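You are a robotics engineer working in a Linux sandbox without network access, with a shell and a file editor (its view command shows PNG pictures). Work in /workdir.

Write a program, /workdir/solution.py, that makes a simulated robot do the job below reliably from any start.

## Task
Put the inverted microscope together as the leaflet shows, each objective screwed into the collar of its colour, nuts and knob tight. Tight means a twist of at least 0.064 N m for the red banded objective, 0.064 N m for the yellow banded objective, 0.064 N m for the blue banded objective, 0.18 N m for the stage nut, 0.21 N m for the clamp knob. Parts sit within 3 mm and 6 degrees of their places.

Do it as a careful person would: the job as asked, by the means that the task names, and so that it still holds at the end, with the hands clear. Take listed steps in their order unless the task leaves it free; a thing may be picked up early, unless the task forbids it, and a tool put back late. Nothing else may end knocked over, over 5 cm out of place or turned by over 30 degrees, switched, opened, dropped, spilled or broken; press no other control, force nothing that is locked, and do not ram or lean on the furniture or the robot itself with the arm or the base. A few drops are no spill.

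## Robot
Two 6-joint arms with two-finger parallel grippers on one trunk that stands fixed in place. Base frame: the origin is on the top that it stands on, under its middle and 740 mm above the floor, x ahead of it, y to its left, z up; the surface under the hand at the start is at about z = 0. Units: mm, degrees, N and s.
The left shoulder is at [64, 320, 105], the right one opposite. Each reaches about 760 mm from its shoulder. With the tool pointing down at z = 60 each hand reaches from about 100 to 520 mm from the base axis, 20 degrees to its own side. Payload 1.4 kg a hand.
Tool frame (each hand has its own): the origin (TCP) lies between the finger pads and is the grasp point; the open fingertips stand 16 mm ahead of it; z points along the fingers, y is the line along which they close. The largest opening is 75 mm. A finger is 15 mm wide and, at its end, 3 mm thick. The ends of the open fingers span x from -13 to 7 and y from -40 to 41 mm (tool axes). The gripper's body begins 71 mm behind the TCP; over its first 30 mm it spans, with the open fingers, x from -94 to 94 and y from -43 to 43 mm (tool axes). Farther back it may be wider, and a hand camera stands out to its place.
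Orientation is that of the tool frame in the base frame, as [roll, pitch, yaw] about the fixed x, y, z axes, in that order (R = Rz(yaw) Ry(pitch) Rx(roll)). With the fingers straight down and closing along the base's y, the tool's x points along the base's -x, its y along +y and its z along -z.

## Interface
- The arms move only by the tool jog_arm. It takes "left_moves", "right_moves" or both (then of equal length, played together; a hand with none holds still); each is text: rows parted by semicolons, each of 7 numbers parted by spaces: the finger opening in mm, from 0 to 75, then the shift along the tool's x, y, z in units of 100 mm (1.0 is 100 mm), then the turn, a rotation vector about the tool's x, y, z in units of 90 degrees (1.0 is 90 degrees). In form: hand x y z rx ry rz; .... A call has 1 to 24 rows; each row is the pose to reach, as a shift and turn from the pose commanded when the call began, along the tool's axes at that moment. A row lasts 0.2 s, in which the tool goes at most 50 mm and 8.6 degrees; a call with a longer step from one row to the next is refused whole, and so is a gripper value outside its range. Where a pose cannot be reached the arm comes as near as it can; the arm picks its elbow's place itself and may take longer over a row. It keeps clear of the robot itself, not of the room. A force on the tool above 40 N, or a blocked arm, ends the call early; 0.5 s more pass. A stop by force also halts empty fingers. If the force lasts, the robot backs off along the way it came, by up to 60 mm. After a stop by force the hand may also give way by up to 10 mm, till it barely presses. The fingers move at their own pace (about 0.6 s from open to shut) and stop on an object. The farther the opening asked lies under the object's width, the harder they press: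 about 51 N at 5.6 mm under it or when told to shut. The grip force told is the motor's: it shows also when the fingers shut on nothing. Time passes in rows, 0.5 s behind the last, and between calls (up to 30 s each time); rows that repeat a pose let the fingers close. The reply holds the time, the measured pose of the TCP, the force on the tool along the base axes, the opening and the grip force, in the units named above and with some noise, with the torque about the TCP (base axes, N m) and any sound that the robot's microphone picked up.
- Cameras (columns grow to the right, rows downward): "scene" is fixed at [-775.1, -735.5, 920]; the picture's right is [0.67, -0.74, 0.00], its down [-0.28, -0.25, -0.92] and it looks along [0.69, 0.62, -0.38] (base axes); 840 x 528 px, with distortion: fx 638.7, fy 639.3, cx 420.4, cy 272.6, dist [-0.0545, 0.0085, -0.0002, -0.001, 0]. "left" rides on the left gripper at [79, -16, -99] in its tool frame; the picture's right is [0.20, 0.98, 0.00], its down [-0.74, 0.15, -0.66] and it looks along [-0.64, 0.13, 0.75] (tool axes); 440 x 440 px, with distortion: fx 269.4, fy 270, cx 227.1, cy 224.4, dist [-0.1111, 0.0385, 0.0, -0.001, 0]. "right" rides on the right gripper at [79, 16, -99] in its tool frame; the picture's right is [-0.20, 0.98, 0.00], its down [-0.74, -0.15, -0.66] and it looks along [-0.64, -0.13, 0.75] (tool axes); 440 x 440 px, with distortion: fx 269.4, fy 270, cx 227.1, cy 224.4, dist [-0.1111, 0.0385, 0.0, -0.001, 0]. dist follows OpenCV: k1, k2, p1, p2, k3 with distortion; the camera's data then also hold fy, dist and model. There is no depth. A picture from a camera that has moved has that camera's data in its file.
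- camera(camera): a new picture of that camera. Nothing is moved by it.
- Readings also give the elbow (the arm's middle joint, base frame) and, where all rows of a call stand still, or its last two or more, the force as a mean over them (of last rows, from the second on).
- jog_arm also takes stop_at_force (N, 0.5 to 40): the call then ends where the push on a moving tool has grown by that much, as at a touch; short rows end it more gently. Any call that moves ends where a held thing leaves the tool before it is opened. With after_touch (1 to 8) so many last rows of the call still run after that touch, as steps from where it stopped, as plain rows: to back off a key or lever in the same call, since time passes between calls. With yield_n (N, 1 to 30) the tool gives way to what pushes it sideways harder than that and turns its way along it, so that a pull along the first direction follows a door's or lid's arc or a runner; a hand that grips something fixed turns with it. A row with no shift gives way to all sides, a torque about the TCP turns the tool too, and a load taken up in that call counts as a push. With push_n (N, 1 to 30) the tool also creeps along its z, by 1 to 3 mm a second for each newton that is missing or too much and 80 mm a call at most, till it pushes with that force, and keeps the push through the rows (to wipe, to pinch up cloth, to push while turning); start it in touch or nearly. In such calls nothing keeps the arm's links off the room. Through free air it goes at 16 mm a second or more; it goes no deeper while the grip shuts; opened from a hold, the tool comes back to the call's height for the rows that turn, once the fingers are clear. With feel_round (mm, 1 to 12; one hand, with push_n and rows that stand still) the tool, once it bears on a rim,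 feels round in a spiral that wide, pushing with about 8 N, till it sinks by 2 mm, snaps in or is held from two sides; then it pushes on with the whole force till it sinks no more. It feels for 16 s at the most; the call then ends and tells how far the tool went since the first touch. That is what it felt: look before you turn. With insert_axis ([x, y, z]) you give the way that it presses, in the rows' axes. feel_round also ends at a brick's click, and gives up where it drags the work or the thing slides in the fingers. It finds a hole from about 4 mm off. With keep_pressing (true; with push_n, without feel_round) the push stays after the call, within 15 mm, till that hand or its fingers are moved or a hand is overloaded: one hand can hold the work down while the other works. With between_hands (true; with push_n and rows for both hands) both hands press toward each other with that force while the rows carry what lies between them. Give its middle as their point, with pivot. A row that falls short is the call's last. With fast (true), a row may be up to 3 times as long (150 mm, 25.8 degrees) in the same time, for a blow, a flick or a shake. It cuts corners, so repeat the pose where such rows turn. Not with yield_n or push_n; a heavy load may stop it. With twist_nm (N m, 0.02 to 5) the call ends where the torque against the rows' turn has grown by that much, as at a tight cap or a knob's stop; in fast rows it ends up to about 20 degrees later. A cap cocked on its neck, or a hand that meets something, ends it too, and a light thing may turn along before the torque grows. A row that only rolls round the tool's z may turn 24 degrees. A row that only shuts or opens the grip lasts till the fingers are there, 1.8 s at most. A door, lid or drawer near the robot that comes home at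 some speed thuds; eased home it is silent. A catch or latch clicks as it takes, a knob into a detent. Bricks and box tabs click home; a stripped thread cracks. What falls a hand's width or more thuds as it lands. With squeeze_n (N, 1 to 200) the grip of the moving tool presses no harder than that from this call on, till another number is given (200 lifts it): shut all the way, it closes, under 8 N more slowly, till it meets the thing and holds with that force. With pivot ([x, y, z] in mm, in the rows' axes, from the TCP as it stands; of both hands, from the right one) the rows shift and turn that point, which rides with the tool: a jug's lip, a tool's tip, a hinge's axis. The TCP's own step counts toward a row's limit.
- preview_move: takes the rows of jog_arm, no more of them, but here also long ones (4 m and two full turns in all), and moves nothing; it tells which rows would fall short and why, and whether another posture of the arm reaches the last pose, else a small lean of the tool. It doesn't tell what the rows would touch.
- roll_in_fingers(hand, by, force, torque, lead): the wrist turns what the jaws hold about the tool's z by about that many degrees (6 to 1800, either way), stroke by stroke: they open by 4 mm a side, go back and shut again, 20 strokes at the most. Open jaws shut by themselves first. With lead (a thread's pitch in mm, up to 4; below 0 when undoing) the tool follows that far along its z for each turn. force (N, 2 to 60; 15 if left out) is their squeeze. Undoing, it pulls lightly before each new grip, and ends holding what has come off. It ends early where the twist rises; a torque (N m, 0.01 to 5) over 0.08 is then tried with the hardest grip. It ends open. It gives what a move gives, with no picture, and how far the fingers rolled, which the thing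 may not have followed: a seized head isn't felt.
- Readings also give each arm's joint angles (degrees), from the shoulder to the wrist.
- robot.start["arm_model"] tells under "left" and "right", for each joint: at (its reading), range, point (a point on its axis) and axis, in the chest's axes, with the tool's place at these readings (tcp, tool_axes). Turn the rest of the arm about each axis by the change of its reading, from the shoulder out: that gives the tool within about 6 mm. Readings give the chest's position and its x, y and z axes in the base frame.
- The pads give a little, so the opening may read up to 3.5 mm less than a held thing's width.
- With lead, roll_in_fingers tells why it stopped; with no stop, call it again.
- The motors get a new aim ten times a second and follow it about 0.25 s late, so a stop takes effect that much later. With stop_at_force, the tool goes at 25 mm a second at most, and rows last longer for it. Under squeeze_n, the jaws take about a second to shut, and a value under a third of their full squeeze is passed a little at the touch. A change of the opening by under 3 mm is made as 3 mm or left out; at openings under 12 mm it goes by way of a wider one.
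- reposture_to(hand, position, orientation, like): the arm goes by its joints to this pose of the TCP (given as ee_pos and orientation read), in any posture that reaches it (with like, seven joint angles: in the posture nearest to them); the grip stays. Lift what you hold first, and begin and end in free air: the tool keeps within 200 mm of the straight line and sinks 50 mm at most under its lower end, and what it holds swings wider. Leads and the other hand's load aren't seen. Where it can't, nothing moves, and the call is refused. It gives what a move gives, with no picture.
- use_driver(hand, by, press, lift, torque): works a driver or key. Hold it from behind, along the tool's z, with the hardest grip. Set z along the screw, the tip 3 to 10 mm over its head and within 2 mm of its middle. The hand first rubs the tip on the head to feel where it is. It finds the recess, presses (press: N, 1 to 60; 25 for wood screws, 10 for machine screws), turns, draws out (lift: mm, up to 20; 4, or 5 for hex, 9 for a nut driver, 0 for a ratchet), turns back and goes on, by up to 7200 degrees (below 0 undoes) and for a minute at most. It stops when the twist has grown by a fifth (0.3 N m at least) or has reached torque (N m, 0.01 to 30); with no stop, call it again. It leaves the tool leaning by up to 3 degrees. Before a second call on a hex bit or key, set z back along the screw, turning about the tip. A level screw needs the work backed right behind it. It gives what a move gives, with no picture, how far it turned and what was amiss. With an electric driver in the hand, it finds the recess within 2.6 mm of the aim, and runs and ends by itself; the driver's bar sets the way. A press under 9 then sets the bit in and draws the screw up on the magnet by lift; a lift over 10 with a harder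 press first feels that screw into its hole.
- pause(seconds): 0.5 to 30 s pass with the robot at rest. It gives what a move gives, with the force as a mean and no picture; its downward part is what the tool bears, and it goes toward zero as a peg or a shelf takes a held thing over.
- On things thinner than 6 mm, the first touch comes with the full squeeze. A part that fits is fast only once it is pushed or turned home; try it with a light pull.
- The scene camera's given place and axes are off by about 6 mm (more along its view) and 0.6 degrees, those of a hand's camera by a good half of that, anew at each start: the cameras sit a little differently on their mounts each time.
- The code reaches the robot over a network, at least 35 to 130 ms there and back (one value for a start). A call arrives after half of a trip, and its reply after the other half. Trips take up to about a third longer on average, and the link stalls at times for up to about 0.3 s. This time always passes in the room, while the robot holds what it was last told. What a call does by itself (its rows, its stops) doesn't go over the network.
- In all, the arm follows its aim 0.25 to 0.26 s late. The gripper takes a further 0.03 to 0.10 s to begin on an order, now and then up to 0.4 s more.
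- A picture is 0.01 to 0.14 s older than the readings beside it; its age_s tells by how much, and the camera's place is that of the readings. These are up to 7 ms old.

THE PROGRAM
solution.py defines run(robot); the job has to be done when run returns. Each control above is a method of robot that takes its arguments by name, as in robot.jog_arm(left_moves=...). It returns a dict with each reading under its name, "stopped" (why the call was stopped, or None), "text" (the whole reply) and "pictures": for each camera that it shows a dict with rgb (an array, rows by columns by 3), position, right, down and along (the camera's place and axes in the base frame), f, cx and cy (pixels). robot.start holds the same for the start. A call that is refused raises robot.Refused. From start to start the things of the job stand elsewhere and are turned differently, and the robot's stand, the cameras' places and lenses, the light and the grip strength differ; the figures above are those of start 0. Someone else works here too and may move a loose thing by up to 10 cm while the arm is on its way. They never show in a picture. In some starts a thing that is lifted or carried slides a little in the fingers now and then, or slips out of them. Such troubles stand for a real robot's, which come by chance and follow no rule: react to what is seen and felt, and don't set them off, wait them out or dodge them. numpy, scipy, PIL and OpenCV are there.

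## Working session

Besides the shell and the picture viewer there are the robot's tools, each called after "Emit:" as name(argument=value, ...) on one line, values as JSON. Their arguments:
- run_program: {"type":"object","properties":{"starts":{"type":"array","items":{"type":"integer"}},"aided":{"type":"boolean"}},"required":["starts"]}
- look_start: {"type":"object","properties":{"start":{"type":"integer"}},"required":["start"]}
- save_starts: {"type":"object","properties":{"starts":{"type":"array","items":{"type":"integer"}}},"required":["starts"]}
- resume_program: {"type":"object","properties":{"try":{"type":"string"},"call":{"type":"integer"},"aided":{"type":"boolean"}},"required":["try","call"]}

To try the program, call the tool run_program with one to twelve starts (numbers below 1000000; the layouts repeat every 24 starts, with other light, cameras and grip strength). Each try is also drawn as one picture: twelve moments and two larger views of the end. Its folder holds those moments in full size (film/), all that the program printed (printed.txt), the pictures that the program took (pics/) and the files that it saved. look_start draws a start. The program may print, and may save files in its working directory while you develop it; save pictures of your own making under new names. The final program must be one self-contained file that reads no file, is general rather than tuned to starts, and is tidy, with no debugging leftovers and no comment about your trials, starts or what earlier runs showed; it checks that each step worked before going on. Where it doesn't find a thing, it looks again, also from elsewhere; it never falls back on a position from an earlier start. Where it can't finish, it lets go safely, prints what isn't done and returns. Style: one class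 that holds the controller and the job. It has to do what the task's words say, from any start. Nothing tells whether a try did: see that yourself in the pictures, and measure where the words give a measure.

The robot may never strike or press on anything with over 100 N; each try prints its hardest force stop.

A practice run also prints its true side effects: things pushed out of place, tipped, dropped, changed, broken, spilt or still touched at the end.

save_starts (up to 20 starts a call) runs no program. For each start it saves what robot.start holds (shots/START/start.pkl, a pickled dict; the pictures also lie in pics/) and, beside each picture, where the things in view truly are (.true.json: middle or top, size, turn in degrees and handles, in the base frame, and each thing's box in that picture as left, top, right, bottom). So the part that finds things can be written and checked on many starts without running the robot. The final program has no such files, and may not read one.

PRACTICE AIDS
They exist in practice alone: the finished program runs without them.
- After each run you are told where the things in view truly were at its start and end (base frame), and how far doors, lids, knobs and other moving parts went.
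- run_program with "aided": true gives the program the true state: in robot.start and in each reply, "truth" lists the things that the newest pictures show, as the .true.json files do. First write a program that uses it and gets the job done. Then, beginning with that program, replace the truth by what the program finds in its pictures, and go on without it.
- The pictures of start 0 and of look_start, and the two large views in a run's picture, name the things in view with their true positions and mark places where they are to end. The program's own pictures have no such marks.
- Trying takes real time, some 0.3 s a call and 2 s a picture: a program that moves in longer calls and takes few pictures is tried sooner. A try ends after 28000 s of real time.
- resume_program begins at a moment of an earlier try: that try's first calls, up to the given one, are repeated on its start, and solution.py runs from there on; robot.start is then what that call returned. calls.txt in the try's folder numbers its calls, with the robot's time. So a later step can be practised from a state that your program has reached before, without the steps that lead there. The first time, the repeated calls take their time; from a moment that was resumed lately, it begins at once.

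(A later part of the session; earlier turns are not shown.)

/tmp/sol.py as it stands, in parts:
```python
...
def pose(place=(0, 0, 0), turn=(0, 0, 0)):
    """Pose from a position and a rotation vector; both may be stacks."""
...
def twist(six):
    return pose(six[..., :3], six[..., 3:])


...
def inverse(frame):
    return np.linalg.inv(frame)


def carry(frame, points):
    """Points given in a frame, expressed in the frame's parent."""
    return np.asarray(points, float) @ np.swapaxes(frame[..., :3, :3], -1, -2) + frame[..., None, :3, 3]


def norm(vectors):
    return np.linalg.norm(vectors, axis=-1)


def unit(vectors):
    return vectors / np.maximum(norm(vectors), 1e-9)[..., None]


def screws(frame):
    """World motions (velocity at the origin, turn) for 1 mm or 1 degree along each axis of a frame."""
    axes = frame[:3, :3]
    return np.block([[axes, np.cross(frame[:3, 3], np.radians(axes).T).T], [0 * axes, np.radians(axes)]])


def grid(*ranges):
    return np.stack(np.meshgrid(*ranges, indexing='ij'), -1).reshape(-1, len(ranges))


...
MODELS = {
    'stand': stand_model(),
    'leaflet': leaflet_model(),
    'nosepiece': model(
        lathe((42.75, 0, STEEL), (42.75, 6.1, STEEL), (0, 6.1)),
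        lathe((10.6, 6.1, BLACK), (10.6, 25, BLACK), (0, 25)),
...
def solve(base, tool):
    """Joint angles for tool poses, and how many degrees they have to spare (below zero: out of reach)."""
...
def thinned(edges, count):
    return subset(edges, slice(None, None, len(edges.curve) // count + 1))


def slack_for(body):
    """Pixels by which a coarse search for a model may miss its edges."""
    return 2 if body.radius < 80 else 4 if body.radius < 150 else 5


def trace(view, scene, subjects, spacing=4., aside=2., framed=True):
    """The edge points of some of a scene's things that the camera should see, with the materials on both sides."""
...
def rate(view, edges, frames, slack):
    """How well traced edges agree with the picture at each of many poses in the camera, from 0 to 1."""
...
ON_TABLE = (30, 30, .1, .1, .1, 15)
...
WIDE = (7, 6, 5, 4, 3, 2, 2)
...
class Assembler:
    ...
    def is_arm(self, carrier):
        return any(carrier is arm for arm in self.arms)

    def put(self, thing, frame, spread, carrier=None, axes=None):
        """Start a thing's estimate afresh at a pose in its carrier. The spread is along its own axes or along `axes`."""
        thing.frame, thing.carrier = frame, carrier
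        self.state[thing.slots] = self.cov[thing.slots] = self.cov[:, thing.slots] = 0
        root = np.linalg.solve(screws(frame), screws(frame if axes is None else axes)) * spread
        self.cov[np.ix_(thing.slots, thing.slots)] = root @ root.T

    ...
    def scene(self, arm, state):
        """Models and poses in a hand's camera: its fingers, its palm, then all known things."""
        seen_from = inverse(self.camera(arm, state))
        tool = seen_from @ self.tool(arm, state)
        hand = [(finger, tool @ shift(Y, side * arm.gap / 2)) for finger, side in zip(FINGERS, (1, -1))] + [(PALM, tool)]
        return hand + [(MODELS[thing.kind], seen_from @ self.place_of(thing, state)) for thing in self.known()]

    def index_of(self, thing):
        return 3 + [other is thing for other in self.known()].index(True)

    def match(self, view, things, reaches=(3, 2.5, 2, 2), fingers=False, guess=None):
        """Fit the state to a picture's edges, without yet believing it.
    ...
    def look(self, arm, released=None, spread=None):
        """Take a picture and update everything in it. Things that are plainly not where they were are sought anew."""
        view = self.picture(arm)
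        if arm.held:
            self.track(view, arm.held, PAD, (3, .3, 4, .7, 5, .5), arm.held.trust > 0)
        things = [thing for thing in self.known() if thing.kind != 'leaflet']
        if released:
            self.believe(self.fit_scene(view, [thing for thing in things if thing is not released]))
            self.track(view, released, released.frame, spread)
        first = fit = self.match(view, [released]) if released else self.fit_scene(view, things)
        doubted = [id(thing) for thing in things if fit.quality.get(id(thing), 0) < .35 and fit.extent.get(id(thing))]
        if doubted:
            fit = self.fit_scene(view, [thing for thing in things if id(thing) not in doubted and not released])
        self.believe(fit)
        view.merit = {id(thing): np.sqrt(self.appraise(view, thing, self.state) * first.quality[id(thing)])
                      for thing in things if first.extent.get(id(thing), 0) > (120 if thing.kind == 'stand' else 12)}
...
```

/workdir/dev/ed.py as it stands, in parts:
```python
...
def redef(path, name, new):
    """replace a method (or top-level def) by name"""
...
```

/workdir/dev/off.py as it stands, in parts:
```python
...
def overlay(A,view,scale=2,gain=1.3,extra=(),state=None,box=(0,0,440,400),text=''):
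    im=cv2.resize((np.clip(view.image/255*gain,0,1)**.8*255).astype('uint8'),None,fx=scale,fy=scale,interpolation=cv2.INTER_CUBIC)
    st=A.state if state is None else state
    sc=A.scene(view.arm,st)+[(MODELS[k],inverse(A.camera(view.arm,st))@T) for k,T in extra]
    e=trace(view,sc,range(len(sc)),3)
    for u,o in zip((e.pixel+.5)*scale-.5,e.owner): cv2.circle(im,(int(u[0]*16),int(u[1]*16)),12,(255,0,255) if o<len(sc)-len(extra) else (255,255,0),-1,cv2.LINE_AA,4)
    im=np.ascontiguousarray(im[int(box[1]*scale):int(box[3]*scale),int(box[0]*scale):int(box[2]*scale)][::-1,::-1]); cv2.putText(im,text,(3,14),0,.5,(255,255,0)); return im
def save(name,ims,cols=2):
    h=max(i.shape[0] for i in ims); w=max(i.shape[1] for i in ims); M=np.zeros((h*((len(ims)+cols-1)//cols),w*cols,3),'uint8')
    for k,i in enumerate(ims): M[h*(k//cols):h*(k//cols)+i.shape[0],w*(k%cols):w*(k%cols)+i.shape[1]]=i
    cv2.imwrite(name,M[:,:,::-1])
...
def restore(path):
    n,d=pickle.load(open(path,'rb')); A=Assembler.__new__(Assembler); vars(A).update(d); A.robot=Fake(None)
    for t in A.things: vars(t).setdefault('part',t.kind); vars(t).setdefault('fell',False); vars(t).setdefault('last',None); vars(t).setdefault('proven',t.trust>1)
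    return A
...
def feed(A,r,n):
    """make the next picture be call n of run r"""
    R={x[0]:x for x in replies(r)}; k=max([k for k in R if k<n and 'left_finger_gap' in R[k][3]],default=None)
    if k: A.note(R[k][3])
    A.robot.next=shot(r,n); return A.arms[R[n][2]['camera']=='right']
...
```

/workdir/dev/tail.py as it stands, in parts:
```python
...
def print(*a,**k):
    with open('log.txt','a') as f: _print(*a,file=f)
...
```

```bash
cd /workdir; sed -n 1,215p src/d_job.py
```

```text
    # ------------------------------------------------------------ choosing grips

    def strain(self, arm, tools, axis, rise, gap, things):
        """How awkward each of some hand poses is, with its approach along an axis; infinite where impossible."""
        poses = shift(axis, np.array([0, .3, 1]) * rise) @ tools[..., None, :, :]
        joints, spare = self.joints_for(arm, poses)
        spare, room = spare.min(-1), np.zeros(poses.shape[:-2])
        if (spare > 2).any():
            room[spare > 2] = self.room(arm, joints[spare > 2], gap, things, -8)
        room = np.minimum(room.min(-1), room[..., -1] - 6)
        cost = 40 / np.clip(spare, 2, 20) + 40 / np.clip(room, 1, 10) + abs(joints[..., 0, 4:]) @ [1 / 10, 1 / 30]
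        return np.where(room > 1.2, cost + 12 * (arm.name == 'right'), np.inf)

    def others(self, thing):
        return [other for other in self.known() if other is not thing]

    def plan(self, thing, start, seat, clear):
        """The best arm and grip to take a part from one pose to another. The cost is infinite if there is none."""
        others, period, top = self.others(thing), PERIOD.get(thing.kind), 2 * MODELS[thing.kind].centre[2]
        seats = seat @ spin(Z, np.arange(0, 360, period or 15))
        plans = []
        for arm in self.arms:
            for x, y, tip, width, turns, handicap in GRIPS[thing.kind]:
                grips = grip_poses((x, y, tip), PITCHES[:, None], np.array(turns))
                rise, gap = max(66, top + 15 - tip), min(width + 16, 75)
                taking = self.strain(arm, start @ grips, start[:3, 2], rise, gap, others)
                tools = seats @ grips[:, :None if period else 1, None]
                giving = self.strain(arm, tools, seat[:3, 2], clear, min(width + 10, 75), others)
                cost = taking[..., None] + giving + PITCHES[:, None, None] / 7 + handicap
                pitch, turn, which = np.unravel_index(cost.argmin(), cost.shape)
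                plans.append(Record(cost=cost.min(), arm=arm, grip=grips[pitch, turn], width=width, gap=gap, rise=rise,
                                    seated=inverse(seat) @ tools[pitch, turn if period else 0, which], pitch=PITCHES[pitch]))
        return min(plans, key=lambda plan: plan.cost)

    def plan_strokes(self, thing):
        """The arm and grip for turning a screwed part, and the longest stroke that they allow."""
        x, y, tip, width, turns, _ = GRIPS[thing.kind][0]
        grips, place = grip_poses((x, y, tip), PITCHES[:, None], np.array(turns)), self.place_of(thing)
        plans = []
        for arm in self.arms:
            strain = self.strain(arm, place @ grips, Z, 25, width + 10, self.others(thing))
            sweeps = np.array([np.roll(strain, k, -1) for k in range(15)])
            cost = np.maximum.accumulate(sweeps, 0) + (400 / (np.arange(15) - .9).clip(.1))[:, None, None] + PITCHES[:, None] / 7
            count, pitch, turn = np.unravel_index(cost.argmin(), cost.shape)
            plans.append(Record(cost=cost.min(), arm=arm, grip=grips[pitch, turn], width=width, gap=width + 10, rise=25,
                                stroke=15 * count, pitch=PITCHES[pitch]))
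        return min(plans, key=lambda plan: plan.cost)

    def plan_tipping(self, thing, start):
        """The arm and grip for a fallen part that lean halfway toward where it is to be tipped."""
        x, y, tip, width, turns, _ = GRIPS[thing.kind][0]
        pitches, posture, gap = np.array([50, 45, -35, -40]), POSTURES[thing.kind], min(width + 16, 75)
        grips, plans = grip_poses((x, y, tip), pitches[:, None], np.array(turns)), []
        from_top = (inverse(posture.rest) @ grips)[..., 2, 2] < 0
        for arm in self.arms:
            cost = self.strain(arm, start @ grips, Z, 66, gap, self.others(thing))
            cost[~from_top & (posture.nearer == thing.part)] = np.inf
            pitch, turn = np.unravel_index(cost.argmin(), cost.shape)
            plans.append(Record(cost=cost.min(), arm=arm, grip=grips[pitch, turn], width=width, gap=gap, rise=66,
                                pitch=pitches[pitch]))
        return min(plans, key=lambda plan: plan.cost)

    def free_spots(self, thing, arm):
        """Poses for a part on free table in front of an arm, the roomiest first."""
        body, first = MODELS[thing.kind], -80 if arm.name == 'left' else -10
        heading, reach, turn = self.random.uniform((first, 200, 0), (80, 480, 360), (1500, 3)).T
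        spots = arm.base @ spin(Z, heading) @ shift(X, reach) @ spin(Z, turn) @ pose(-body.centre * [1, 1, 0])
        points = carry(spots, cover(body, np.eye(4))[:, :3])
        room = np.minimum.reduce([self.distance_to(self.others(thing), points), norm(points[..., :2]) - 110,
                                  norm((points - arm.base[:3, 3])[..., :2]) - 130]).min(1)
        return spots[np.argsort(-room)[:(room > 25).sum()]]

    # ------------------------------------------------------------ picking up

    def confirm(self, arm, thing):
        """Look at a thing again, and give it up if it is not where it was."""
        before = self.place_of(thing)
        merit = self.look(arm).merit.get(id(thing), .5)
        if merit < .45 and thing.frame is not None and thing.trust < 2:
            self.forget(thing)
        if norm((self.place_of(thing) - before)[:3, 3]) > 12:
            raise RuntimeError(f'the {thing.kind} has been moved')

    def reach_for(self, thing, plan):
        """Put the open fingers round a part."""
        arm = plan.arm
        self.give_way_to(arm)
        for _ in range(4):
            if self.doubt(arm, self.place_of(thing) @ plan.grip, thing) > 4:
                points = np.array([self.place_of(other)[:3, 3] for other in self.known()])
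                self.vantage(arm, points, np.exp(-norm(points - self.place_of(thing)[:3, 3]) / 150))
        arm.opening = plan.gap
        self.travel(arm, self.place_of(thing) @ shift(Z, plan.rise) @ plan.grip)
        arm.way_out = self.place_of(thing)[:3, 2]
        for height in (2, 0, 0):
            if height or norm(self.pad_offset(thing, plan)[:3]) > 1.6:
                if height:
                    self.confirm(arm, thing)
                arm.aim = arm.read
                if self.slide(arm, self.place_of(thing) @ shift(Z, height) @ plan.grip, stop_at_force=15):
                    raise RuntimeError(f'the fingers met something beside the {thing.kind}')
                if height:
                    self.confirm(arm, thing)

    def pad_offset(self, thing, plan):
        """From the pads to where they should be on a part."""
        return untwist(inverse(self.tool(plan.arm) @ PAD) @ self.place_of(thing) @ plan.grip @ PAD)

    def take(self, thing, plan):
        arm = plan.arm
        self.log('plan', thing.kind, arm.name, 'cost', plan.cost, 'pitch', plan.pitch, 'width', plan.width, self.joints_for(arm, self.place_of(thing) @ plan.grip)[0].round())
        self.reach_for(thing, plan)
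        self.set_fingers(arm, 0, SQUEEZE.get(thing.kind, 200))
        offset = self.pad_offset(thing, plan)
        self.log('gripped', arm.gap, plan.width, offset, self.robot.last[arm.name + '_gripper_force'])
        if not -5 - SQUASH.get(thing.kind, 0) < arm.gap - plan.width < 3:
            self.set_fingers(arm, plan.gap)
            raise RuntimeError(f'the fingers missed the {thing.kind}')
        in_hand = PAD @ twist(offset * [1, 0, 1, 0, 1, 0]) @ inverse(plan.grip @ PAD)
        self.put(thing, in_hand, (2, .3, .6, .7, 1.5, .7), arm, PAD @ spin(Y, plan.pitch))
        arm.held, arm.width, thing.trust = thing, plan.width, 0
        arm.least_gap = plan.width - 6 - SQUASH.get(thing.kind, 0)
        self.back_off(arm, plan.rise)
        self.look(arm)
        thing.trust, thing.proven = 2, True
        self.log('in hand', self.pad_offset(thing, plan), arm.gap, arm.force)

    # ------------------------------------------------------------ putting on

    def seat_of(self, step):
        return self.place_of(self.fitted[step.host]) @ step.seat if step.host else step.seat

    def miss(self, thing, step):
        """A part's offset from its seat, leaving out turns that make no difference."""
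        offset = inverse(self.seat_of(step)) @ self.place_of(thing)
        return untwist(offset @ spin(Z, -idle_turn(thing.kind, offset)))

    def hand_for(self, arm, step, height, plan=None):
        """The pose of a hand that holds its part at some height over the seat."""
        seat, in_hand = self.seat_of(step), inverse(self.tool(arm)) @ self.place_of(arm.held)
        offset = plan.seated @ in_hand if plan else inverse(seat) @ self.place_of(arm.held)
        return seat @ pose(height * Z, idle_turn(step.kind, offset) * Z) @ step.tilt @ inverse(in_hand)

    def line_up(self, arm, step):
        """Bring a held part right over its seat, and look at both."""
        self.slide(arm, self.hand_for(arm, step, step.depth + 7), stop_at_force=15)
        self.look(arm)
        arm.aim = arm.aim @ twist(untwist(inverse(arm.aim) @ arm.read) / 2)
        self.log('lined', self.miss(arm.held, step))

    def insert(self, arm, step):
        """Lower a held part into its seat. Where it bears on a rim, lift it and try a little to the side."""
        thing = arm.held
        for attempt in range(14):
            self.line_up(arm, step)
            seat = self.seat_of(step)
            depthwise = unit(np.cross(np.cross(seat[:3, 2], (self.place_of(thing) - self.camera(arm))[:3, 3]), seat[:3, 2]))
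            aside = seat[:3, :3] @ spin(Z, 137.5 * attempt)[:3, 0] * np.sqrt(max(attempt - 1, 0)) * .7
            aside = pose(aside + .6 * depthwise * (aside @ depthwise))
            self.slide(arm, aside @ self.hand_for(arm, step, step.depth + 2.5), .06, hold=1)
            self.log('  above', self.miss(thing, step), arm.force)
            arm.aim, idle = arm.read, arm.force
            self.creep(arm, aside @ self.hand_for(arm, step, step.depth - 4))
            self.log('pecked', aside[:3, 3], self.miss(thing, step), arm.force)
            if self.miss(thing, step)[2] < step.depth - 1.8 and self.press_home(arm, step, aside, idle):
                return
            self.back_off(arm, step.depth + 7 - self.miss(thing, step)[2])
        raise RuntimeError(f'the {step.name} does not find its seat')

    def press_home(self, arm, step, aside, idle):
        """Push a part that has entered its seat on in short steps, until it is seen to be down.

        Nothing that is wedged is forced. The long pillar, once it is well in, is left to slide home by its weight.
        """
        thing, axis = arm.held, self.seat_of(step)[:3, 2]
        for _ in range(int(step.depth / 3) + 8):
            push = (arm.force - idle) @ axis
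            if self.miss(thing, step)[2] < step.rest + .5 or push > 9:
                merit, miss = self.look(arm).merit.get(id(thing), .5), self.miss(thing, step)
                self.log('seen', self.miss(thing, step))
                if merit < .3 or step.depth > 15 and miss[2] > step.depth - 8:
                    break
                if miss[2] < step.rest + (1.7 if push < 25 else np.clip((step.depth - step.rest) / 2, 1.7, 3)):
                    return True
                if step.kind == 'lamp pillar':
                    return True
                if push > 25 or norm(miss[3:5]) > 4 and step.kind != 'eyecup':
                    break
            self.creep(arm, aside @ self.hand_for(arm, step, max(self.miss(thing, step)[2] - 5, step.rest - 2)))
            self.log('pressed', self.miss(thing, step), arm.force - idle, untwist(inverse(arm.read) @ arm.aim))
        return False

    def place(self, thing, step, plan):
        """Carry a held part to its seat or to a spot on the table, and let go of it there."""
        arm = plan.arm
        self.travel(arm, self.hand_for(arm, step, step.clear, plan))
        self.look(arm)
        arm.aim, arm.way_out = arm.read, self.seat_of(step)[:3, 2]
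        self.log('CK', step.name, 'brought')
        if step.host:
            self.insert(arm, step)
        else:
            self.line_up(arm, step)
            self.slide(arm, self.hand_for(arm, step, -2.5), .06, stop_at_force=15)
        self.settle(thing, step, step.rest, self.miss(thing, step)[5])
        arm.held = None
        self.let_go(arm, plan.width, max(step.clear, 25))
        self.inspect(arm, thing, step, step.rest)

    def settle(self, thing, step, height, turn=0):
        """Take a part to rest in its seat, and allow for all under it having shifted."""
        seated, lean = step.seat @ pose(height * Z, turn * Z), LEAN.get(thing.kind, .25)
        self.put(thing, seated, (.25, .25, 1.2, lean, lean, 1.5) if step.host else ON_TABLE, self.fitted.get(step.host))
        for link in self.ancestry(thing.carrier):
```

```bash
cd /workdir; sed -n 215,420p src/d_job.py; cat dev/tail.py; cat dev/ed.py; cat dev/off.py; cat dev/build.sh
```

```text
        for link in self.ancestry(thing.carrier):
            lean = LEAN.get(link.kind, .1) / 2
            self.loosen(link, (.15, .15, .3 * (link.carrier is not None), lean, lean, .1 + lean), link.frame)

    def let_go(self, arm, width, rise):
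        self.slide(arm, self.tool(arm), hold=0)
        self.set_fingers(arm, width + 10)
        self.back_off(arm, rise)

    def inspect(self, arm, thing, step, height):
        """Look whether a part that was let go rests in its seat or nearby; in doubt, look from elsewhere too."""
        top = carry(self.seat_of(step), [MODELS[thing.kind].centre * [1, 1, 2]])
        for attempt in range(3):
            if attempt:
                self.vantage(arm, top, [1])
                self.settle(thing, step, height)
            for spread in ((0, 0, max(3, step.depth / 5), 0, 0, 1) if step.host else (3, 3, 0, 0, 0, 3), (4, 4, 4, 4, 4, 2)):
                merit = self.look(arm, thing, spread).merit.get(id(thing), .4)
                if merit > .45 or thing.frame is None:
                    break
            self.log('inspected', thing.frame is not None and self.miss(thing, step), merit)
            if merit > .45 and (not step.host or self.sits(thing, step, height)):
                return
        if merit < .3 and not thing.tight:
            self.forget(thing)
            thing.fell = True
            raise RuntimeError(f'the {step.name} has left its seat')
        if step.host and not self.sits(thing, step, height):
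            raise RuntimeError(f'the {step.name} does not sit well')

    def sits(self, thing, step, height):
        miss = self.miss(thing, step)
        return norm(miss[:2]) < 2.5 and miss[2] < max(height + 2.2, 3.2 * bool(step.twist)) and norm(miss[3:]) < 5.5

    # ------------------------------------------------------------ screwing

    def screw(self, thing, step):
        """Turn a part home, stroke by stroke, until the wrist measures well over the torque that makes it tight."""
        plan = self.plan_strokes(thing)
        self.log('strokes', plan.arm.name, plan.cost, 'pitch', plan.pitch, 'stroke', plan.stroke)
        if not np.isfinite(plan.cost):
            raise RuntimeError(f'there is no room to turn the {step.name}')
        arm = plan.arm
        self.reach_for(thing, plan)
        height = self.miss(thing, step)[2]
        start = spin(Z, idle_turn(step.kind, inverse(self.seat_of(step)) @ self.place_of(thing))) @ plan.grip

        def sweep(begin, end, drop, **options):
            turns = np.linspace(begin, end, 3 + int(abs(end - begin) / 6))
            way = self.reading_for(arm, self.seat_of(step) @ shift(Z, height - drop) @ spin(Z, -turns) @ start)
            stopped = self.follow(arm, np.array([arm.aim, *way[1:]]), **options)
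            offset = inverse(self.seat_of(step)) @ self.tool(arm) @ inverse(start)
            return stopped, (60 - idle_turn(step.kind, offset)) % 360 - 60

        total, enough = 0, step.twist + .15
        for count in range(int(600 * step.rest / step.lead / plan.stroke) + 5):
            arm.opening, far = plan.width - 4, height > 1.2 + step.lead * plan.stroke / 360
            stopped, turned = sweep(0, plan.stroke - 12, 1, pace=2 if far else 1.2, hold=0, fast=bool(far),
                                    twist_nm=.6 * step.twist + (.15 if far else .05))
            total += turned
            self.log('stroke', count, round(total), height, (inverse(self.seat_of(step)) @ self.tool(arm) @ inverse(start))[:3, 3], arm.force, arm.torque[2], arm.gap)
            if arm.gap < plan.width - 3.3:
                raise RuntimeError(f'the fingers missed the {step.name}')
            if stopped:
                arm.opening, nudge, torques = 0, 1.2 + 14 * step.twist, [0]
                for angle in np.arange(turned, min(turned + 11 * nudge, plan.stroke), nudge):
                    turned = sweep(angle, angle + nudge, 0, hold=2)[1]
                    torques = [torques[-1], arm.torque[2]]
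                    self.log('   tighten', turned, arm.torque)
                    if (sum(torques) + min(torques)) / 3 > enough:
                        self.log('CK', step.name, 'tight')
                        self.let_go(arm, plan.width, 25)
                        thing.tight = True
                        return self.inspect(arm, thing, step, 0)
                enough = max(enough - .02 * (not far), step.twist + .08)
            drop = min(step.lead * turned / 360, max(height, 0))
            height -= drop
            thing.frame = thing.frame @ shift(Z, -drop)
            arm.opening = plan.width + 10
            sweep(turned, 0, 0, pace=2.4, hold=1, fast=True)
            if count % 3 == 2:
                self.loosen(thing, (0, 0, 1, 0, 0, 0), thing.frame)
                self.look(arm)
                arm.aim, height = arm.read, self.miss(thing, step)[2]
                self.log('  seen', self.miss(thing, step))
        raise RuntimeError(f'the {step.name} does not come tight')

    # ------------------------------------------------------------ the whole job

    def relay(self, thing, planner):
        """The plan that a planner makes for a part. If that is awkward, the part is first moved to a better spot."""
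        here = self.place_of(thing)
        direct = planner(here)
        if direct.cost > 60:
            spots = self.free_spots(thing, self.arms[0])[:180:3]
            onward = np.array([planner(spot).cost for spot in spots])
            plans = {i: self.plan(thing, here, spots[i], 16) for i in np.argsort(onward)[:16] if onward[i] < direct.cost - 10}
            best = min(plans, key=lambda i: plans[i].cost + 2 * onward[i], default=None)
            if best is not None and plans[best].cost < direct.cost:
                self.log('relay', untwist(spots[best]), direct.cost, onward[best])
                self.take(thing, plans[best])
                self.place(thing, job_step(thing.kind, thing.kind, None, spots[best], 0), plans[best])
                self.log('CK', thing.kind, 'relayed')
                direct = planner(self.place_of(thing))
        if not np.isfinite(direct.cost):
            raise RuntimeError(f'there is no grip for the {thing.kind}')
        return direct

    def stand_up(self, thing):
        """Tip a fallen part by a quarter turn toward upright, and put it on the table again."""
        plan = self.relay(thing, lambda start: self.plan_tipping(thing, start))
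        self.take(thing, plan)
        part = inverse(self.tool(plan.arm)) @ self.place_of(thing) @ POSTURES[thing.kind].rest
        thing.kind = POSTURES[thing.kind].nearer
        frames = part @ spin(Z, [0] if thing.kind == thing.part else np.arange(360)) @ inverse(POSTURES[thing.kind].rest)
        self.put(thing, frames[frames[:, 2, 2].argmin()], (1, .3, 1, .7, 2, .7), plan.arm, PAD)
        self.set_down(plan.arm)
        self.log('CK', thing.kind, 'tipped')

    def fit(self, step):
        """Do one step of the leaflet, going on from wherever its part is now."""
        def candidates():
            return [thing for thing in self.known(step.kind) if not any(thing is done for done in self.fitted.values())]

        for count in range(25):
            settled = all(thing.frame is not None for thing in self.things) and any(thing.trust > 0 for thing in candidates())
            if candidates() and self.known('stand') and (settled or count > 4):
                break
            for thing in self.things:
                thing.fell |= thing.frame is None and count > 5
            self.explore()
        if not candidates():
            raise RuntimeError(f'the {step.name} cannot be found')
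        thing = max(candidates(), key=lambda thing: (thing.carrier is not None, thing.trust, thing.kind == thing.part))
        while thing.kind != thing.part:
            self.stand_up(thing)
        if not (thing.tight or self.sits(thing, step, step.rest)):
            plan = self.relay(thing, lambda start: self.plan(thing, start, self.seat_of(step), step.clear))
            self.take(thing, plan)
            self.place(thing, step, plan)
        if step.twist:
            self.log('CK', step.name, 'on thread')
            self.screw(thing, step)
        self.fitted[step.name] = thing
        self.log('CK', step.name, 'done')

    def set_down(self, arm):
        """Put a held part on the nearest free spot that its grip allows, as level as it allows."""
        thing = arm.held
        spots, grip = self.free_spots(thing, arm), inverse(self.place_of(thing)) @ self.tool(arm)
        for angle in sorted(range(-60, 61, 5), key=abs):
            tilt = pose(turn=angle * grip[:3, 1])
            tilt = shift(Z, max(0, -cover(MODELS[thing.kind], tilt)[:, 2].min())) @ tilt
            cost = self.strain(arm, spots @ tilt @ grip, Z, 25, arm.width + 10, self.others(thing))
            if np.isfinite(cost).any():
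                spot = spots[np.argmin(cost + norm(spots[:, :3, 3] - self.tool(arm)[:3, 3]) / 30)]
                step = job_step(thing.kind, thing.kind, None, spot, 0)
                step.tilt = tilt
                self.log('set down', angle, cost.min())
                return self.place(thing, step, Record(arm=arm, width=arm.width, seated=grip))
        raise RuntimeError(f'there is no place to put the {thing.kind} down')

    def recover(self):
        """Get both hands empty and into free air."""
        self.note(self.robot.pause(seconds=1))
        for arm in self.arms:
            arm.aim = arm.read
            self.check_load(arm)
            if not arm.held and not arm.parked:
                self.set_fingers(arm, max(arm.opening, arm.gap + 10 * (arm.opening < arm.gap)))
            if arm.way_out is not None:
                self.back_off(arm, 30)
            if arm.held:
                self.set_down(arm)

    def persist(self, action, *arguments, tries=8):
        """Do something, recovering from mishaps between tries. Tells whether it was done."""
        for attempt in range(tries):
            try:
                if attempt:
                    self.recover()
                action(*arguments)
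                return True
            except (RuntimeError, ValueError, self.robot.Refused) as trouble:
                self.log('CK', 'TROUBLE', trouble)
                print(f'Trouble: {trouble}.')
        return False

    def withdraw(self):
        for arm in self.arms:
            self.park(arm)

    def assemble(self):
        if self.fitted or self.persist(self.survey):
            for step in STEPS:
                if step.name not in self.fitted and not self.persist(self.fit, step):
                    break
        self.persist(self.recover, tries=2)
        self.persist(self.withdraw)
        undone = [step.name for step in STEPS if step.name not in self.fitted]
        print('Not done: ' + ', '.join(undone) + '.' if undone else 'The microscope is put together.')


def run(robot):
    Assembler(robot).assemble()


# ================= development only =================
import os, pickle, time, traceback
np.set_printoptions(precision=2, suppress=True, linewidth=200)
_print=print
def print(*a,**k):
    with open('log.txt','a') as f: _print(*a,file=f)
class Proxy:
    def __init__(s, robot, n=0):
        s.r=robot; s.start=robot.start; s.Refused=robot.Refused; s.n=n; s.t=robot.start.get('t',0); s.replies=[]
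    def __getattr__(s, name):
        def call(**kw):
            o=getattr(s.r,name)(**kw); s.n+=1; s.t=o.get('t',s.t); s.last=o
            s.replies.append((s.n,name,kw,{k:v for k,v in o.items() if k!='pictures'}))
            ex=[x for x in o['text'].split('\n') if x.strip() and not x.startswith(('stops so far','left_','right_','t:','chest','left joints','right joints'))]
            if name!='camera' and (ex or o['stopped']): print(f'   [{s.n}] TEXT',[x[:110] for x in ex] or o['stopped'])
            return o
        return call
def overlay_(A,view,scale=2):
    im=cv2.resize((np.clip(view.image/np.percentile(view.image[:250],95)*.85,0,1)**.8*255).astype('uint8'),None,fx=scale,fy=scale,interpolation=cv2.INTER_CUBIC)
    sc=A.scene(view.arm,A.state); e=trace(view,sc,range(len(sc)),4)
    for u in (e.pixel+.5)*scale-.5: cv2.circle(im,(int(u[0]*16),int(u[1]*16)),12,(255,0,255),-1,cv2.LINE_AA,4)
    return np.ascontiguousarray(im[:400*scale][::-1,::-1,::-1])
def dump_(A,path):
    d={k:v for k,v in vars(A).items() if k!='robot'}
    for arm in A.arms:
        if hasattr(arm,'view'): arm.view.maps={}
    pickle.dump((A.robot.n,d),open(path,'wb'))
LOOKS=[]; SHORT={k:(p.part.split()[0] if 'objective' in k else p.part.split()[-1])+('' if k==p.part else '~' if 'its' in k else '^') for k,p in POSTURES.items()}
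def log_(A,*w):
    n=A.robot.n
    if w[0]=='look':
        os.makedirs('ov',exist_ok=True); cv2.imwrite(f'ov/{n:04d}.jpg',overlay_(A,w[1]),[1,88]); v=w[1]; w=w[:1]+w[2:]
        LOOKS.append(dict(n=n,arm=v.arm.name,gap=v.arm.gap,cam=A.camera(v.arm),tool=A.tool(v.arm),read=v.arm.read,things=[(t.kind,A.place_of(t),'hand' if A.is_arm(t.carrier) else t.carrier and t.carrier.kind,v.merit.get(id(t))) for t in A.known()]))
    if w[:2]==('CK','TROUBLE') and isinstance(w[2],ValueError): print(traceback.format_exc()[-700:])
    if w[0]=='CK':
        os.makedirs('ck',exist_ok=True); dump_(A,f'ck/{n}.pkl')
    w=[' '.join(f'{SHORT[k]}{round(100*m)}' for k,m in x) if isinstance(x,list) and x and isinstance(x[0],tuple) else x for x in w]
    print(f'[{n} {A.robot.t:.0f}s]',*[round(float(x),2) if isinstance(x,(float,np.floating)) else str(x).replace('\n','') for x in w])
Assembler.log=log_
def run(robot):
    t=time.time(); res=None
    if robot.start.get('t',0)>0 or 'arm_model' not in robot.start:
        L=[l.split() for l in open('/workdir/dev/resume.txt') if l.strip()]; C=[pickle.load(open(l[0],'rb')) for l in L]
        k=np.argmin([sum(norm(a.read[:3,3]-robot.start[a.name+'_ee_pos']) for a in c[1]['arms']) for c in C]); res=L[k]
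        n,d=C[k]; A=Assembler.__new__(Assembler); vars(A).update(d); A.robot=Proxy(robot,n); print('resumed',res)
        for th in A.things: vars(th).setdefault('part',th.kind); vars(th).setdefault('fell',False); vars(th).setdefault('last',None); vars(th).setdefault('proven',th.trust>1)
        for a in A.arms: vars(a).setdefault('least_gap',getattr(a,'width',0)-6)
    if not res: A=Assembler(Proxy(robot))
    try:
        if res and len(res)>1: exec(open(res[1]).read(),{**globals(),'A':A})
        elif os.path.exists('/workdir/dev/script.py'): exec(open('/workdir/dev/script.py').read(),{**globals(),'A':A})
        else: A.assemble()
    except Exception: print(traceback.format_exc()[-900:]); _print(traceback.format_exc()[-120:])
    pickle.dump(A.robot.replies,open('replies.pkl','wb')); dump_(A,'end.pkl'); pickle.dump(LOOKS,open('looks.pkl','wb'))
    for th in A.known(): print('END',th.kind,untwist(A.place_of(th)),th.carrier.kind if th.carrier is not None and not A.is_arm(th.carrier) else '')
    _print('real time',round(time.time()-t),'cpu',round(time.process_time()))
def sub(path, old, new):
    path='/workdir/src/'+{'a':'a_head.py','b':'b_see.py','c':'c_move.py','d':'d_job.py'}[path]
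    s=open(path).read(); assert s.count(old)==1, (s.count(old), old); open(path,'w').write(s.replace(old,new))
def redef(path, name, new):
    """replace a method (or top-level def) by name"""
    import re
    path='/workdir/src/'+{'a':'a_head.py','b':'b_see.py','c':'c_move.py','d':'d_job.py'}[path]
    s=open(path).read(); m=re.search(r'^( *)def '+name+r'\(.*?(?=\n\n+ {0,4}(?:def |@|# ---|class |[A-Z_]+ = )|\Z)',s,re.S|re.M); assert m,name
    if new: s=s[:m.start()]+new.strip('\n')+s[m.end():]
    else: s=s[:m.start()]+s[m.end():].lstrip('\n')
    open(path,'w').write(s.rstrip('\n')+'\n')
import sys,pickle,time,os
import numpy as np
np.set_printoptions(precision=2,suppress=True,linewidth=180)
for f in sorted(os.listdir('/workdir/src')):
    if f[0] in 'abcd' and f.endswith('.py'): SRC=globals().get('SRC','')+open('/workdir/src/'+f).read()
open('/tmp/sol.py','w').write(SRC); sys.path.insert(0,'/tmp')
from sol import *
import sol
def overlay(A,view,scale=2,gain=1.3,extra=(),state=None,box=(0,0,440,400),text=''):
    im=cv2.resize((np.clip(view.image/255*gain,0,1)**.8*255).astype('uint8'),None,fx=scale,fy=scale,interpolation=cv2.INTER_CUBIC)
    st=A.state if state is None else state
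    sc=A.scene(view.arm,st)+[(MODELS[k],inverse(A.camera(view.arm,st))@T) for k,T in extra]
    e=trace(view,sc,range(len(sc)),3)
    for u,o in zip((e.pixel+.5)*scale-.5,e.owner): cv2.circle(im,(int(u[0]*16),int(u[1]*16)),12,(255,0,255) if o<len(sc)-len(extra) else (255,255,0),-1,cv2.LINE_AA,4)
    im=np.ascontiguousarray(im[int(box[1]*scale):int(box[3]*scale),int(box[0]*scale):int(box[2]*scale)][::-1,::-1]); cv2.putText(im,text,(3,14),0,.5,(255,255,0)); return im
def save(name,ims,cols=2):
    h=max(i.shape[0] for i in ims); w=max(i.shape[1] for i in ims); M=np.zeros((h*((len(ims)+cols-1)//cols),w*cols,3),'uint8')
    for k,i in enumerate(ims): M[h*(k//cols):h*(k//cols)+i.shape[0],w*(k%cols):w*(k%cols)+i.shape[1]]=i
    cv2.imwrite(name,M[:,:,::-1])
class Fake:
    def __init__(s,start): s.start=start; s.next=start
    def camera(s,camera): return s.next
import json,glob,copy
def rundir(r): return sorted(glob.glob(f'/workdir/runs/{r}*'))[-1]
import functools
@functools.cache
def replies(r): return pickle.load(open(rundir(r)+'/replies.pkl','rb'))
def picfile(r,n):
    cams=[x[0] for x in replies(r) if x[1]=='camera']; fs=sorted(glob.glob(f'{rundir(r)}/pics/*.png'),key=lambda f:int(f.split('/')[-1].split('_')[0]))
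    return fs[len(fs)-len(cams)+cams.index(n)]
def shot(r,n):
    f=picfile(r,n); d=json.load(open(f[:-4]+'.json')); d['rgb']=cv2.imread(f)[:,:,::-1]; return {'pictures':{f.split('_')[-1][:-4]:d}}
def restore(path):
    n,d=pickle.load(open(path,'rb')); A=Assembler.__new__(Assembler); vars(A).update(d); A.robot=Fake(None)
    for t in A.things: vars(t).setdefault('part',t.kind); vars(t).setdefault('fell',False); vars(t).setdefault('last',None); vars(t).setdefault('proven',t.trust>1)
    return A
def _log(A,*w):
    if VERB[0]: print(*[round(float(x),2) if isinstance(x,(float,np.floating)) else ' '.join(f'{k.split()[-1]}{100*m:.0f}' for k,m in x) if isinstance(x,list) and x and isinstance(x[0],tuple) else x for x in w if not isinstance(x,Record)])
VERB=[1]; Assembler.log=_log
def feed(A,r,n):
    """make the next picture be call n of run r"""
    R={x[0]:x for x in replies(r)}; k=max([k for k in R if k<n and 'left_finger_gap' in R[k][3]],default=None)
    if k: A.note(R[k][3])
    A.robot.next=shot(r,n); return A.arms[R[n][2]['camera']=='right']
def merits(A,view): return ' '.join(f"{t.kind}:{100*view.merit[id(t)]:.0f}" for t in A.known() if id(t) in view.merit)
#!/bin/sh
cd /workdir; cat src/[a-d]_*.py dev/tail.py > solution.py; python3 -c "import ast;ast.parse(open('solution.py').read())"
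```

```bash
cd /workdir; ls runs | tail -30; ls runs/034_start1 runs/034_start1/ck; awk '/^\[11[01] /,0' runs/034_start1/log.txt | cut -c1-260 | head -40; cat dev/t19.py; cat dev/t20.py; cat dev/e7.py; nproc
```

```text
026_start6
026_start7
026_start8
027_start7
028_start7
029_start2
030_start2
031_start7
032_start10
032_start11
032_start12
032_start13
032_start14
032_start3
032_start4
032_start5
032_start6
032_start9
033_start0
033_start1
033_start2
033_start6
033_start7
033_start8
034_start0
034_start1
034_start2
034_start6
034_start7
034_start8
runs/034_start1:
calls.txt
ck
end.pkl
film
film.png
log.txt
looks.pkl
ov
pics
printed.txt
replies.pkl
solution.py

runs/034_start1/ck:
101.pkl
104.pkl
123.pkl
140.pkl
163.pkl
170.pkl
182.pkl
198.pkl
205.pkl
217.pkl
224.pkl
23.pkl
236.pkl
243.pkl
264.pkl
292.pkl
299.pkl
316.pkl
327.pkl
335.pkl
360.pkl
368.pkl
377.pkl
38.pkl
387.pkl
45.pkl
56.pkl
63.pkl
76.pkl
83.pkl
[111 242s] slip condenser on its side [-3.32 -0.71 -0.    0.   -0.    0.41] 2.25
[111 242s] look left 113/115 s0 condenser~87
[111 242s] inspected [-3.22 -0.87 -0.    0.   -0.03  0.13] 0.87
[111 242s] relay [209.45 176.45   0.     0.     0.   -87.26] inf 12.66
[111 242s] plan condenser on its side right cost 46.25 pitch 35 width 39.7 [ 72.  39.  78.  35. -22.  34.]
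[111 242s] travel left [[-75.   1. 138.  56.  39.  70.] [-63.  -4. 120.  72.  43.  45.] [ 94. -13.  93.  80.   2.  -1.]] 45 [-13.27  45.  ] 20
[114 255s] travel right [[-30. -13.  92.  78.   0.  -0.] [ 40.  -9.  96.  68. -16.  34.] [ 62.  14.  91.  55. -24.  55.] [ 64.  19.  89.  54. -23.  49.]] 137 [45. 45.] 20
[118 263s] look right 90/200 s6 plate44 nut12 nut19 pillar28 arm32 condenser~26
[118 263s] travel right [[ 65.  19.  88.  55. -23.  50.] [ 63.  23.  83.  59. -14.  55.]] 1 [43.35 39.53] 20
[120 267s] look right 137/332 s32 plate47 nut8 nut15 pillar18 arm27 condenser~39
[120 267s] forget stage nut
[120 267s] forget stage nut
[120 267s] forget lamp pillar
[120 267s] forget lamp arm
[120 267s] FOUND lamp pillar 0.66 [384.5  -81.69   3.64] []
[120 267s] travel right [[ 63.  23.  83.  58. -14.  54.] [ 76.  24.  63.  41.  -8.  16.] [ 72.  36.  67.  45. -20.  37.]] 3 [-94.   -94.53] 20
[123 279s] look right 117/305 s23 stand42 plate20 condenser~14 eyepiece34
[123 279s] forget condenser on its side
[123 279s] FOUND stage nut 0.64 [416.42  68.13   0.01] []
[123 279s] FOUND condenser on its side 0.56 [ 245.38  180.77 -150.07] ['stage nut 0.64', 'stage nut 0.56', 'condenser on its side 0.56']
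[123 279s] forget condenser on its side
[123 279s] CK TROUBLE the condenser on its side is not where it was
Trouble: the condenser on its side is not where it was.
[126 292s] travel right [[ 72.  36.  60.  52. -19.  37.] [ -8.   1.  83.  66.   2.  -2.] [-37. -13.  96.  74.   5.  -5.]] 3 [-70.52  35.47] 20
[128 299s] travel left [[ 93. -13.  92.  81.   2.  -1.] [-61.   5.  79.  71.  18. -31.]] 1 [38.82 36.08] 20
[131 305s] look left 90/160 s12 plate93 nut15 dish71 pillar32
[131 305s] forget stage nut
[131 305s] forget lamp pillar
[131 305s] FOUND stage nut 0.73 [425.05  75.86  -0.  ] []
[131 305s] FOUND lamp pillar 0.72 [376.87 -63.78  89.18] []
[131 305s] FOUND stage nut 0.66 [394.64  30.62  -0.  ] []
[131 305s] FOUND lamp arm 0.62 [ 466.68 -134.94  -83.44] []
[131 305s] travel left [[-60.   4.  80.  71.  18. -30.] [-70. -11.  92.  80.  11. -25.]] 1 [34.94 34.63] 20
[133 313s] look left 326/397 s5 plate80 nut78 nut76 dish55 pillar75 arm78 filter54
[133 313s] FOUND condenser on its side 0.66 [ 257.51  178.09 -147.86] ['condenser on its side 0.66', 'condenser on its side 0.64']
[133 313s] travel left [[-70. -10.  91.  80.  12. -26.] [-45. -15. 121.  54.  -5.  12.]] 1 [45. 45.] 20
[135 319s] look left 484/537 s10 plate80 nut76 pillar76 arm77 condenser~81
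[135 319s] relay [237.41 167.13   0.     0.     0.   -71.22] inf 11.47
[135 319s] plan condenser on its side right cost 48.11 pitch 35 width 39.7 [ 73.  37.  80.  31. -20.  37.]
[135 319s] travel left [[-45. -15. 121.  55.  -5.  12.] [-21. -20. 106.  73.  -4.  11.] [ 94. -13.  93.  80.   2.  -1.]] 23 [45. 45.] 20
from off import *
A=restore('/workdir/runs/032_start4/ck/573.pkl'); st=[s for s in STEPS if s.name=='lamp arm'][0]; ims=[]
for n in (575,580,582,584,586,588,590):
    arm=feed(A,'032_start4',n); v=A.look(arm); print('   miss',A.miss(arm.held,st))
    if n in (582,586,590): ims.append(overlay(A,v,1.2,box=(60,40,400,300)))
save('/workdir/v/a.png',ims,3)
from off import *
r='032_start5'
A=restore(f'/workdir/runs/{r}/ck/791.pkl')
for t in A.things: t.fell=t.frame is None
ims=[]
for n in [x[0] for x in replies(r) if x[1]=='camera' and x[0]>791][:7]:
    arm=feed(A,r,n); t=time.time(); v=A.look(arm); print(n,round(time.time()-t,1))
    if any(t.kind!=t.part for t in A.known()) and len(ims)<3: ims.append(overlay(A,v,1.2,box=(0,0,440,330)))
for t in A.known():
    if t.kind!=t.part: print(t.kind,untwist(A.place_of(t)),t.trust)
if ims: save('/workdir/v/a.png',ims,3)
GROUPS=[['red objective on its side','stage nut upside down','lamp pillar on its side'],
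['blue objective on its side','clamp knob upside down','condenser on its side'],
['eyecup on its side','light filter upside down','lamp pillar on its edge'],
['eyepiece on its side','dish ring upside down','lamp housing on its side'],
['yellow objective on its side','eyecup upside down','stage nut on its side'],
['condenser upside down','lamp housing upside down','light filter on its side']]
for k in range(99):
    try: os.mkdir(f'/workdir/dev/lock/{k}'); break
    except FileExistsError: pass
def lay(thing,target):
    def planner(start):
        if thing.kind==thing.part:
            along=(inverse(POSTURES[target].rest)@[0,0,GRIPS[target][0][2]+8.5,1])[2]
            at=(0,0,max(along-8.5,2)); turns=(ACROSS if 'edge' in target else ALONG) if 'pillar' in target else ROUND
        else:
            along=2*MODELS[thing.part].centre[2]-GRIPS[target][0][2]-8.5; p=POSTURES[thing.kind].rest@[0,0,along,1]
            at=(p[0],0,max(p[2]-8.5,2)); turns=ALONG
        width=GRIPS[target][0][3]; pitches=np.array([50,45,-35,-40]); gap=min(width+16,75); plans=[]
        grips=pose((at[0],0,0))@grip_poses((0,0,at[2]),pitches[:,None],np.array(turns)); from_top=(inverse(POSTURES[thing.kind].rest)@grips)[...,2,2]<0
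        rise=max(66,2*MODELS[thing.kind].centre[2]+15-at[2])
        for arm in A.arms:
            cost=A.strain(arm,start@grips,Z,rise,gap,A.others(thing))
            if thing.kind!=thing.part: cost[from_top]=np.inf
            i,j=np.unravel_index(cost.argmin(),cost.shape)
            plans.append(Record(cost=cost.min(),arm=arm,grip=grips[i,j],width=width,gap=gap,rise=rise,pitch=pitches[i]))
        return min(plans,key=lambda p:p.cost)
    plan=A.relay(thing,planner); sq=SQUEEZE.get(thing.kind)
    if target in SQUEEZE: SQUEEZE[thing.kind]=SQUEEZE[target]
    SQUASH['eyecup']=24
    A.take(thing,plan)
    if sq: SQUEEZE[thing.kind]=sq
    part=inverse(A.tool(plan.arm))@A.place_of(thing)@POSTURES[thing.kind].rest; thing.kind=target
    frames=part@spin(Z,[0,180] if 'pillar' in target else np.arange(360))@inverse(POSTURES[target].rest)
    A.put(thing,frames[frames[:,2,2].argmin()],(1,.3,1,.7,2,.7),plan.arm,PAD); A.set_down(plan.arm); A.log('CK','laid',target)
def right_it(thing):
    for count in range(8):
        if thing.frame is not None and (thing.trust>0 or count>4): break
        A.explore()
    A.place_of(thing)
    while thing.kind!=thing.part: A.stand_up(thing)
if A.persist(A.survey):
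  for kind in GROUPS[k%len(GROUPS)]:
    A.log('=== case',kind); part=POSTURES[kind].part; thing=A.known(part)[0]
    for target in [part+' on its side']*('upside' in kind)+[kind]:
        if not A.persist(lay,thing,target,tries=1): A.persist(A.recover,tries=2); break
    if any(a.held for a in A.arms): break
    if thing.frame is not None: A.log('laid at',thing.kind,untwist(A.place_of(thing))); A.forget(thing)
    thing.fell=True
    ok=A.persist(right_it,thing,tries=4); A.log('CK','=== result',kind,ok); A.persist(A.recover,tries=2)
A.persist(A.withdraw)
2
```

```bash
cd /workdir; for d in runs/026_* runs/032_*; do echo $d $(grep -cE "plan .* right|strokes right" $d/log.txt) $(grep -E "look right" $d/log.txt | head -3 | awk '{print $5,$6}' | tr '\n' ' '); done
cd dev; cat > p1.py <<'EOF'
from ed import *
redef('b','home_in','''
    def hunt(self, view, edges, about, cov, count, slack):
        """The move about some axes that best lays traced edges on the picture, by random trials that narrow down."""
        edges.local, root, draws = edges.point, np.linalg.cholesky(cov), np.zeros((1, 6))
        for stage in range(4):
            draws = self.random.choice(draws, count) + self.random.normal(size=(count, 6)) @ root.T * .6 ** stage
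            rating = rate(view, edges, about @ twist(draws) @ inverse(about), max(slack - stage, 2))
            draws = draws[np.argsort(-rating)[:15]]
        return about @ twist(draws[0]) @ inverse(about)

    def home_in(self, view, thing, frame):
        """Refine a rough pose on the table, allowing for the camera's errors. Gives a pose in the camera."""
        body, camera = MODELS[thing.kind], self.camera(view.arm)
        self.put(thing, frame, ON_TABLE)
        seen, slack = inverse(camera) @ frame, slack_for(body)
        centre = carry(seen, [body.centre])[0]
        about = pose(centre, unit(np.cross(Z, centre)) * np.degrees(np.arccos(unit(centre)[2])))
        motions, aside = self.motions(self.state), 1.2 * slack * norm(centre) / view.lens[0, 0]
        slope = np.linalg.solve(screws(camera @ about), motions[id(thing)] - motions[view.arm.name])
        information = np.linalg.inv(slope @ self.cov @ slope.T) + np.diag(np.array([aside, aside, 99, 5, 5, 5]) ** -2.)
        edges = thinned(trace(view, [(body, seen)], [0], 4, 3, False), 130)
        return self.hunt(view, edges, about, np.linalg.inv(information), 40 * slack ** 2, slack) @ seen
''')
redef('b','fit_scene','''
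    def camera_cov(self, arm):
        """Covariance of a camera's pose, in its own axes."""
        slope = np.linalg.solve(screws(self.camera(arm)), self.motions(self.state)[arm.name])
        return slope @ self.cov @ slope.T

    def fit_scene(self, view, things):
        """Match a picture with a short and a long reach; if the camera's pose is uncertain, search for that too."""
        def score(fit):
            return fit.agreed - fit.surprise / 2

        arm, resting = view.arm, [thing for thing in things if not self.is_arm(thing.carrier)]
        fit, cov = max(self.match(view, things), self.match(view, things, WIDE), key=score), self.camera_cov(arm)
        spread = np.sqrt(np.diag(cov))
        doubt = norm(spread[3:5]) + norm(spread[:2]) / 5
        if resting and (doubt > .6 or fit.agreed < .5 * fit.expected):
            edges = thinned(trace(view, self.scene(arm, self.state), [self.index_of(thing) for thing in resting], 7, 4), 200)
            if not len(edges.curve):
                return fit
            edges.local, limit = edges.point, np.clip(2.5 * doubt, 2.4, 10.2)
            span, rolls = np.arange(-limit, limit + .1, .6), int(spread[5] * 1.5)
            turns = grid(span, span, np.arange(-rolls, rolls + 1) * 1.5)
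            rating, guesses = rate(view, edges, pose(turn=turns), 3), []
            for _ in range(3):
                guesses.append(pose(turn=turns[rating.argmax()]))
                rating[norm(turns - turns[rating.argmax()]) < 1.6] = 0
            guesses += [self.hunt(view, edges, np.eye(4), 1.5 * cov, 4000, 4) for _ in range(5 * (norm(spread[:3]) > 12))]
            fit = max([fit] + [self.match(view, things, WIDE, guess=guess) for guess in guesses], key=score)
        return fit
''')
EOF
python3 p1.py; cat > t23.py <<'EOF'
from off import *
r='034_start1'
A=restore(f'/workdir/runs/{r}/ck/104.pkl')
t=A.arms[0].held; t.frame=None; t.carrier=None; A.arms[0].held=None; A.things=[x for x in A.things if x is not t]
print(np.sqrt(np.diag(A.camera_cov(A.arms[1]))),np.sqrt(np.diag(A.camera_cov(A.arms[0]))))
ims=[]
for n in (118,120,123):
    arm=feed(A,r,n); t=time.time(); v=A.look(arm); print(n,round(time.time()-t,1),A.state[arm.slots[:6]],np.sqrt(np.diag(A.camera_cov(arm))))
    ims.append(overlay(A,v,1.2,box=(0,0,440,330)))
save('/workdir/v/a.png',ims,3)
EOF
python3 t23.py
```

```text
runs/026_start1 0
runs/026_start2 0
runs/026_start3 6
runs/026_start4 6
runs/026_start5 6
runs/026_start6 6
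runs/026_start7 0
runs/026_start8 0
runs/032_start10 0
runs/032_start11 1 312/387 s7 394/492 s7 425/526 s7
runs/032_start12 0
runs/032_start13 1 351/419 s4 432/552 s2 379/449 s1
runs/032_start14 0
runs/032_start3 0
runs/032_start4 1 234/285 s6 416/505 s8 417/500 s6
runs/032_start5 2 180/232 s5 176/210 s21 195/240 s20
runs/032_start6 1 225/273 s3 132/144 s5 382/460 s10
runs/032_start9 0
[17.58  9.87 19.45  3.61  3.43  2.63] [0.33 0.37 0.21 0.09 0.09 0.06]
look right 316/374 s10 plate78 nut63 nut72 pillar68 arm85
118 4.0 [26.64 -1.07  0.71  0.19  0.2   0.43] [0.37 0.32 0.42 0.09 0.08 0.06]
look right 275/328 s4 plate75 nut72 nut73 pillar70 arm81
120 1.3 [21.26 -0.7   0.72  0.23  0.57  0.14] [0.27 0.31 0.32 0.06 0.06 0.04]
look right 314/386 s10 stand74 plate82 nut71
123 1.8 [21.35  0.35  1.06  0.21 -0.16 -0.45] [0.24 0.21 0.27 0.04 0.05 0.03]
```

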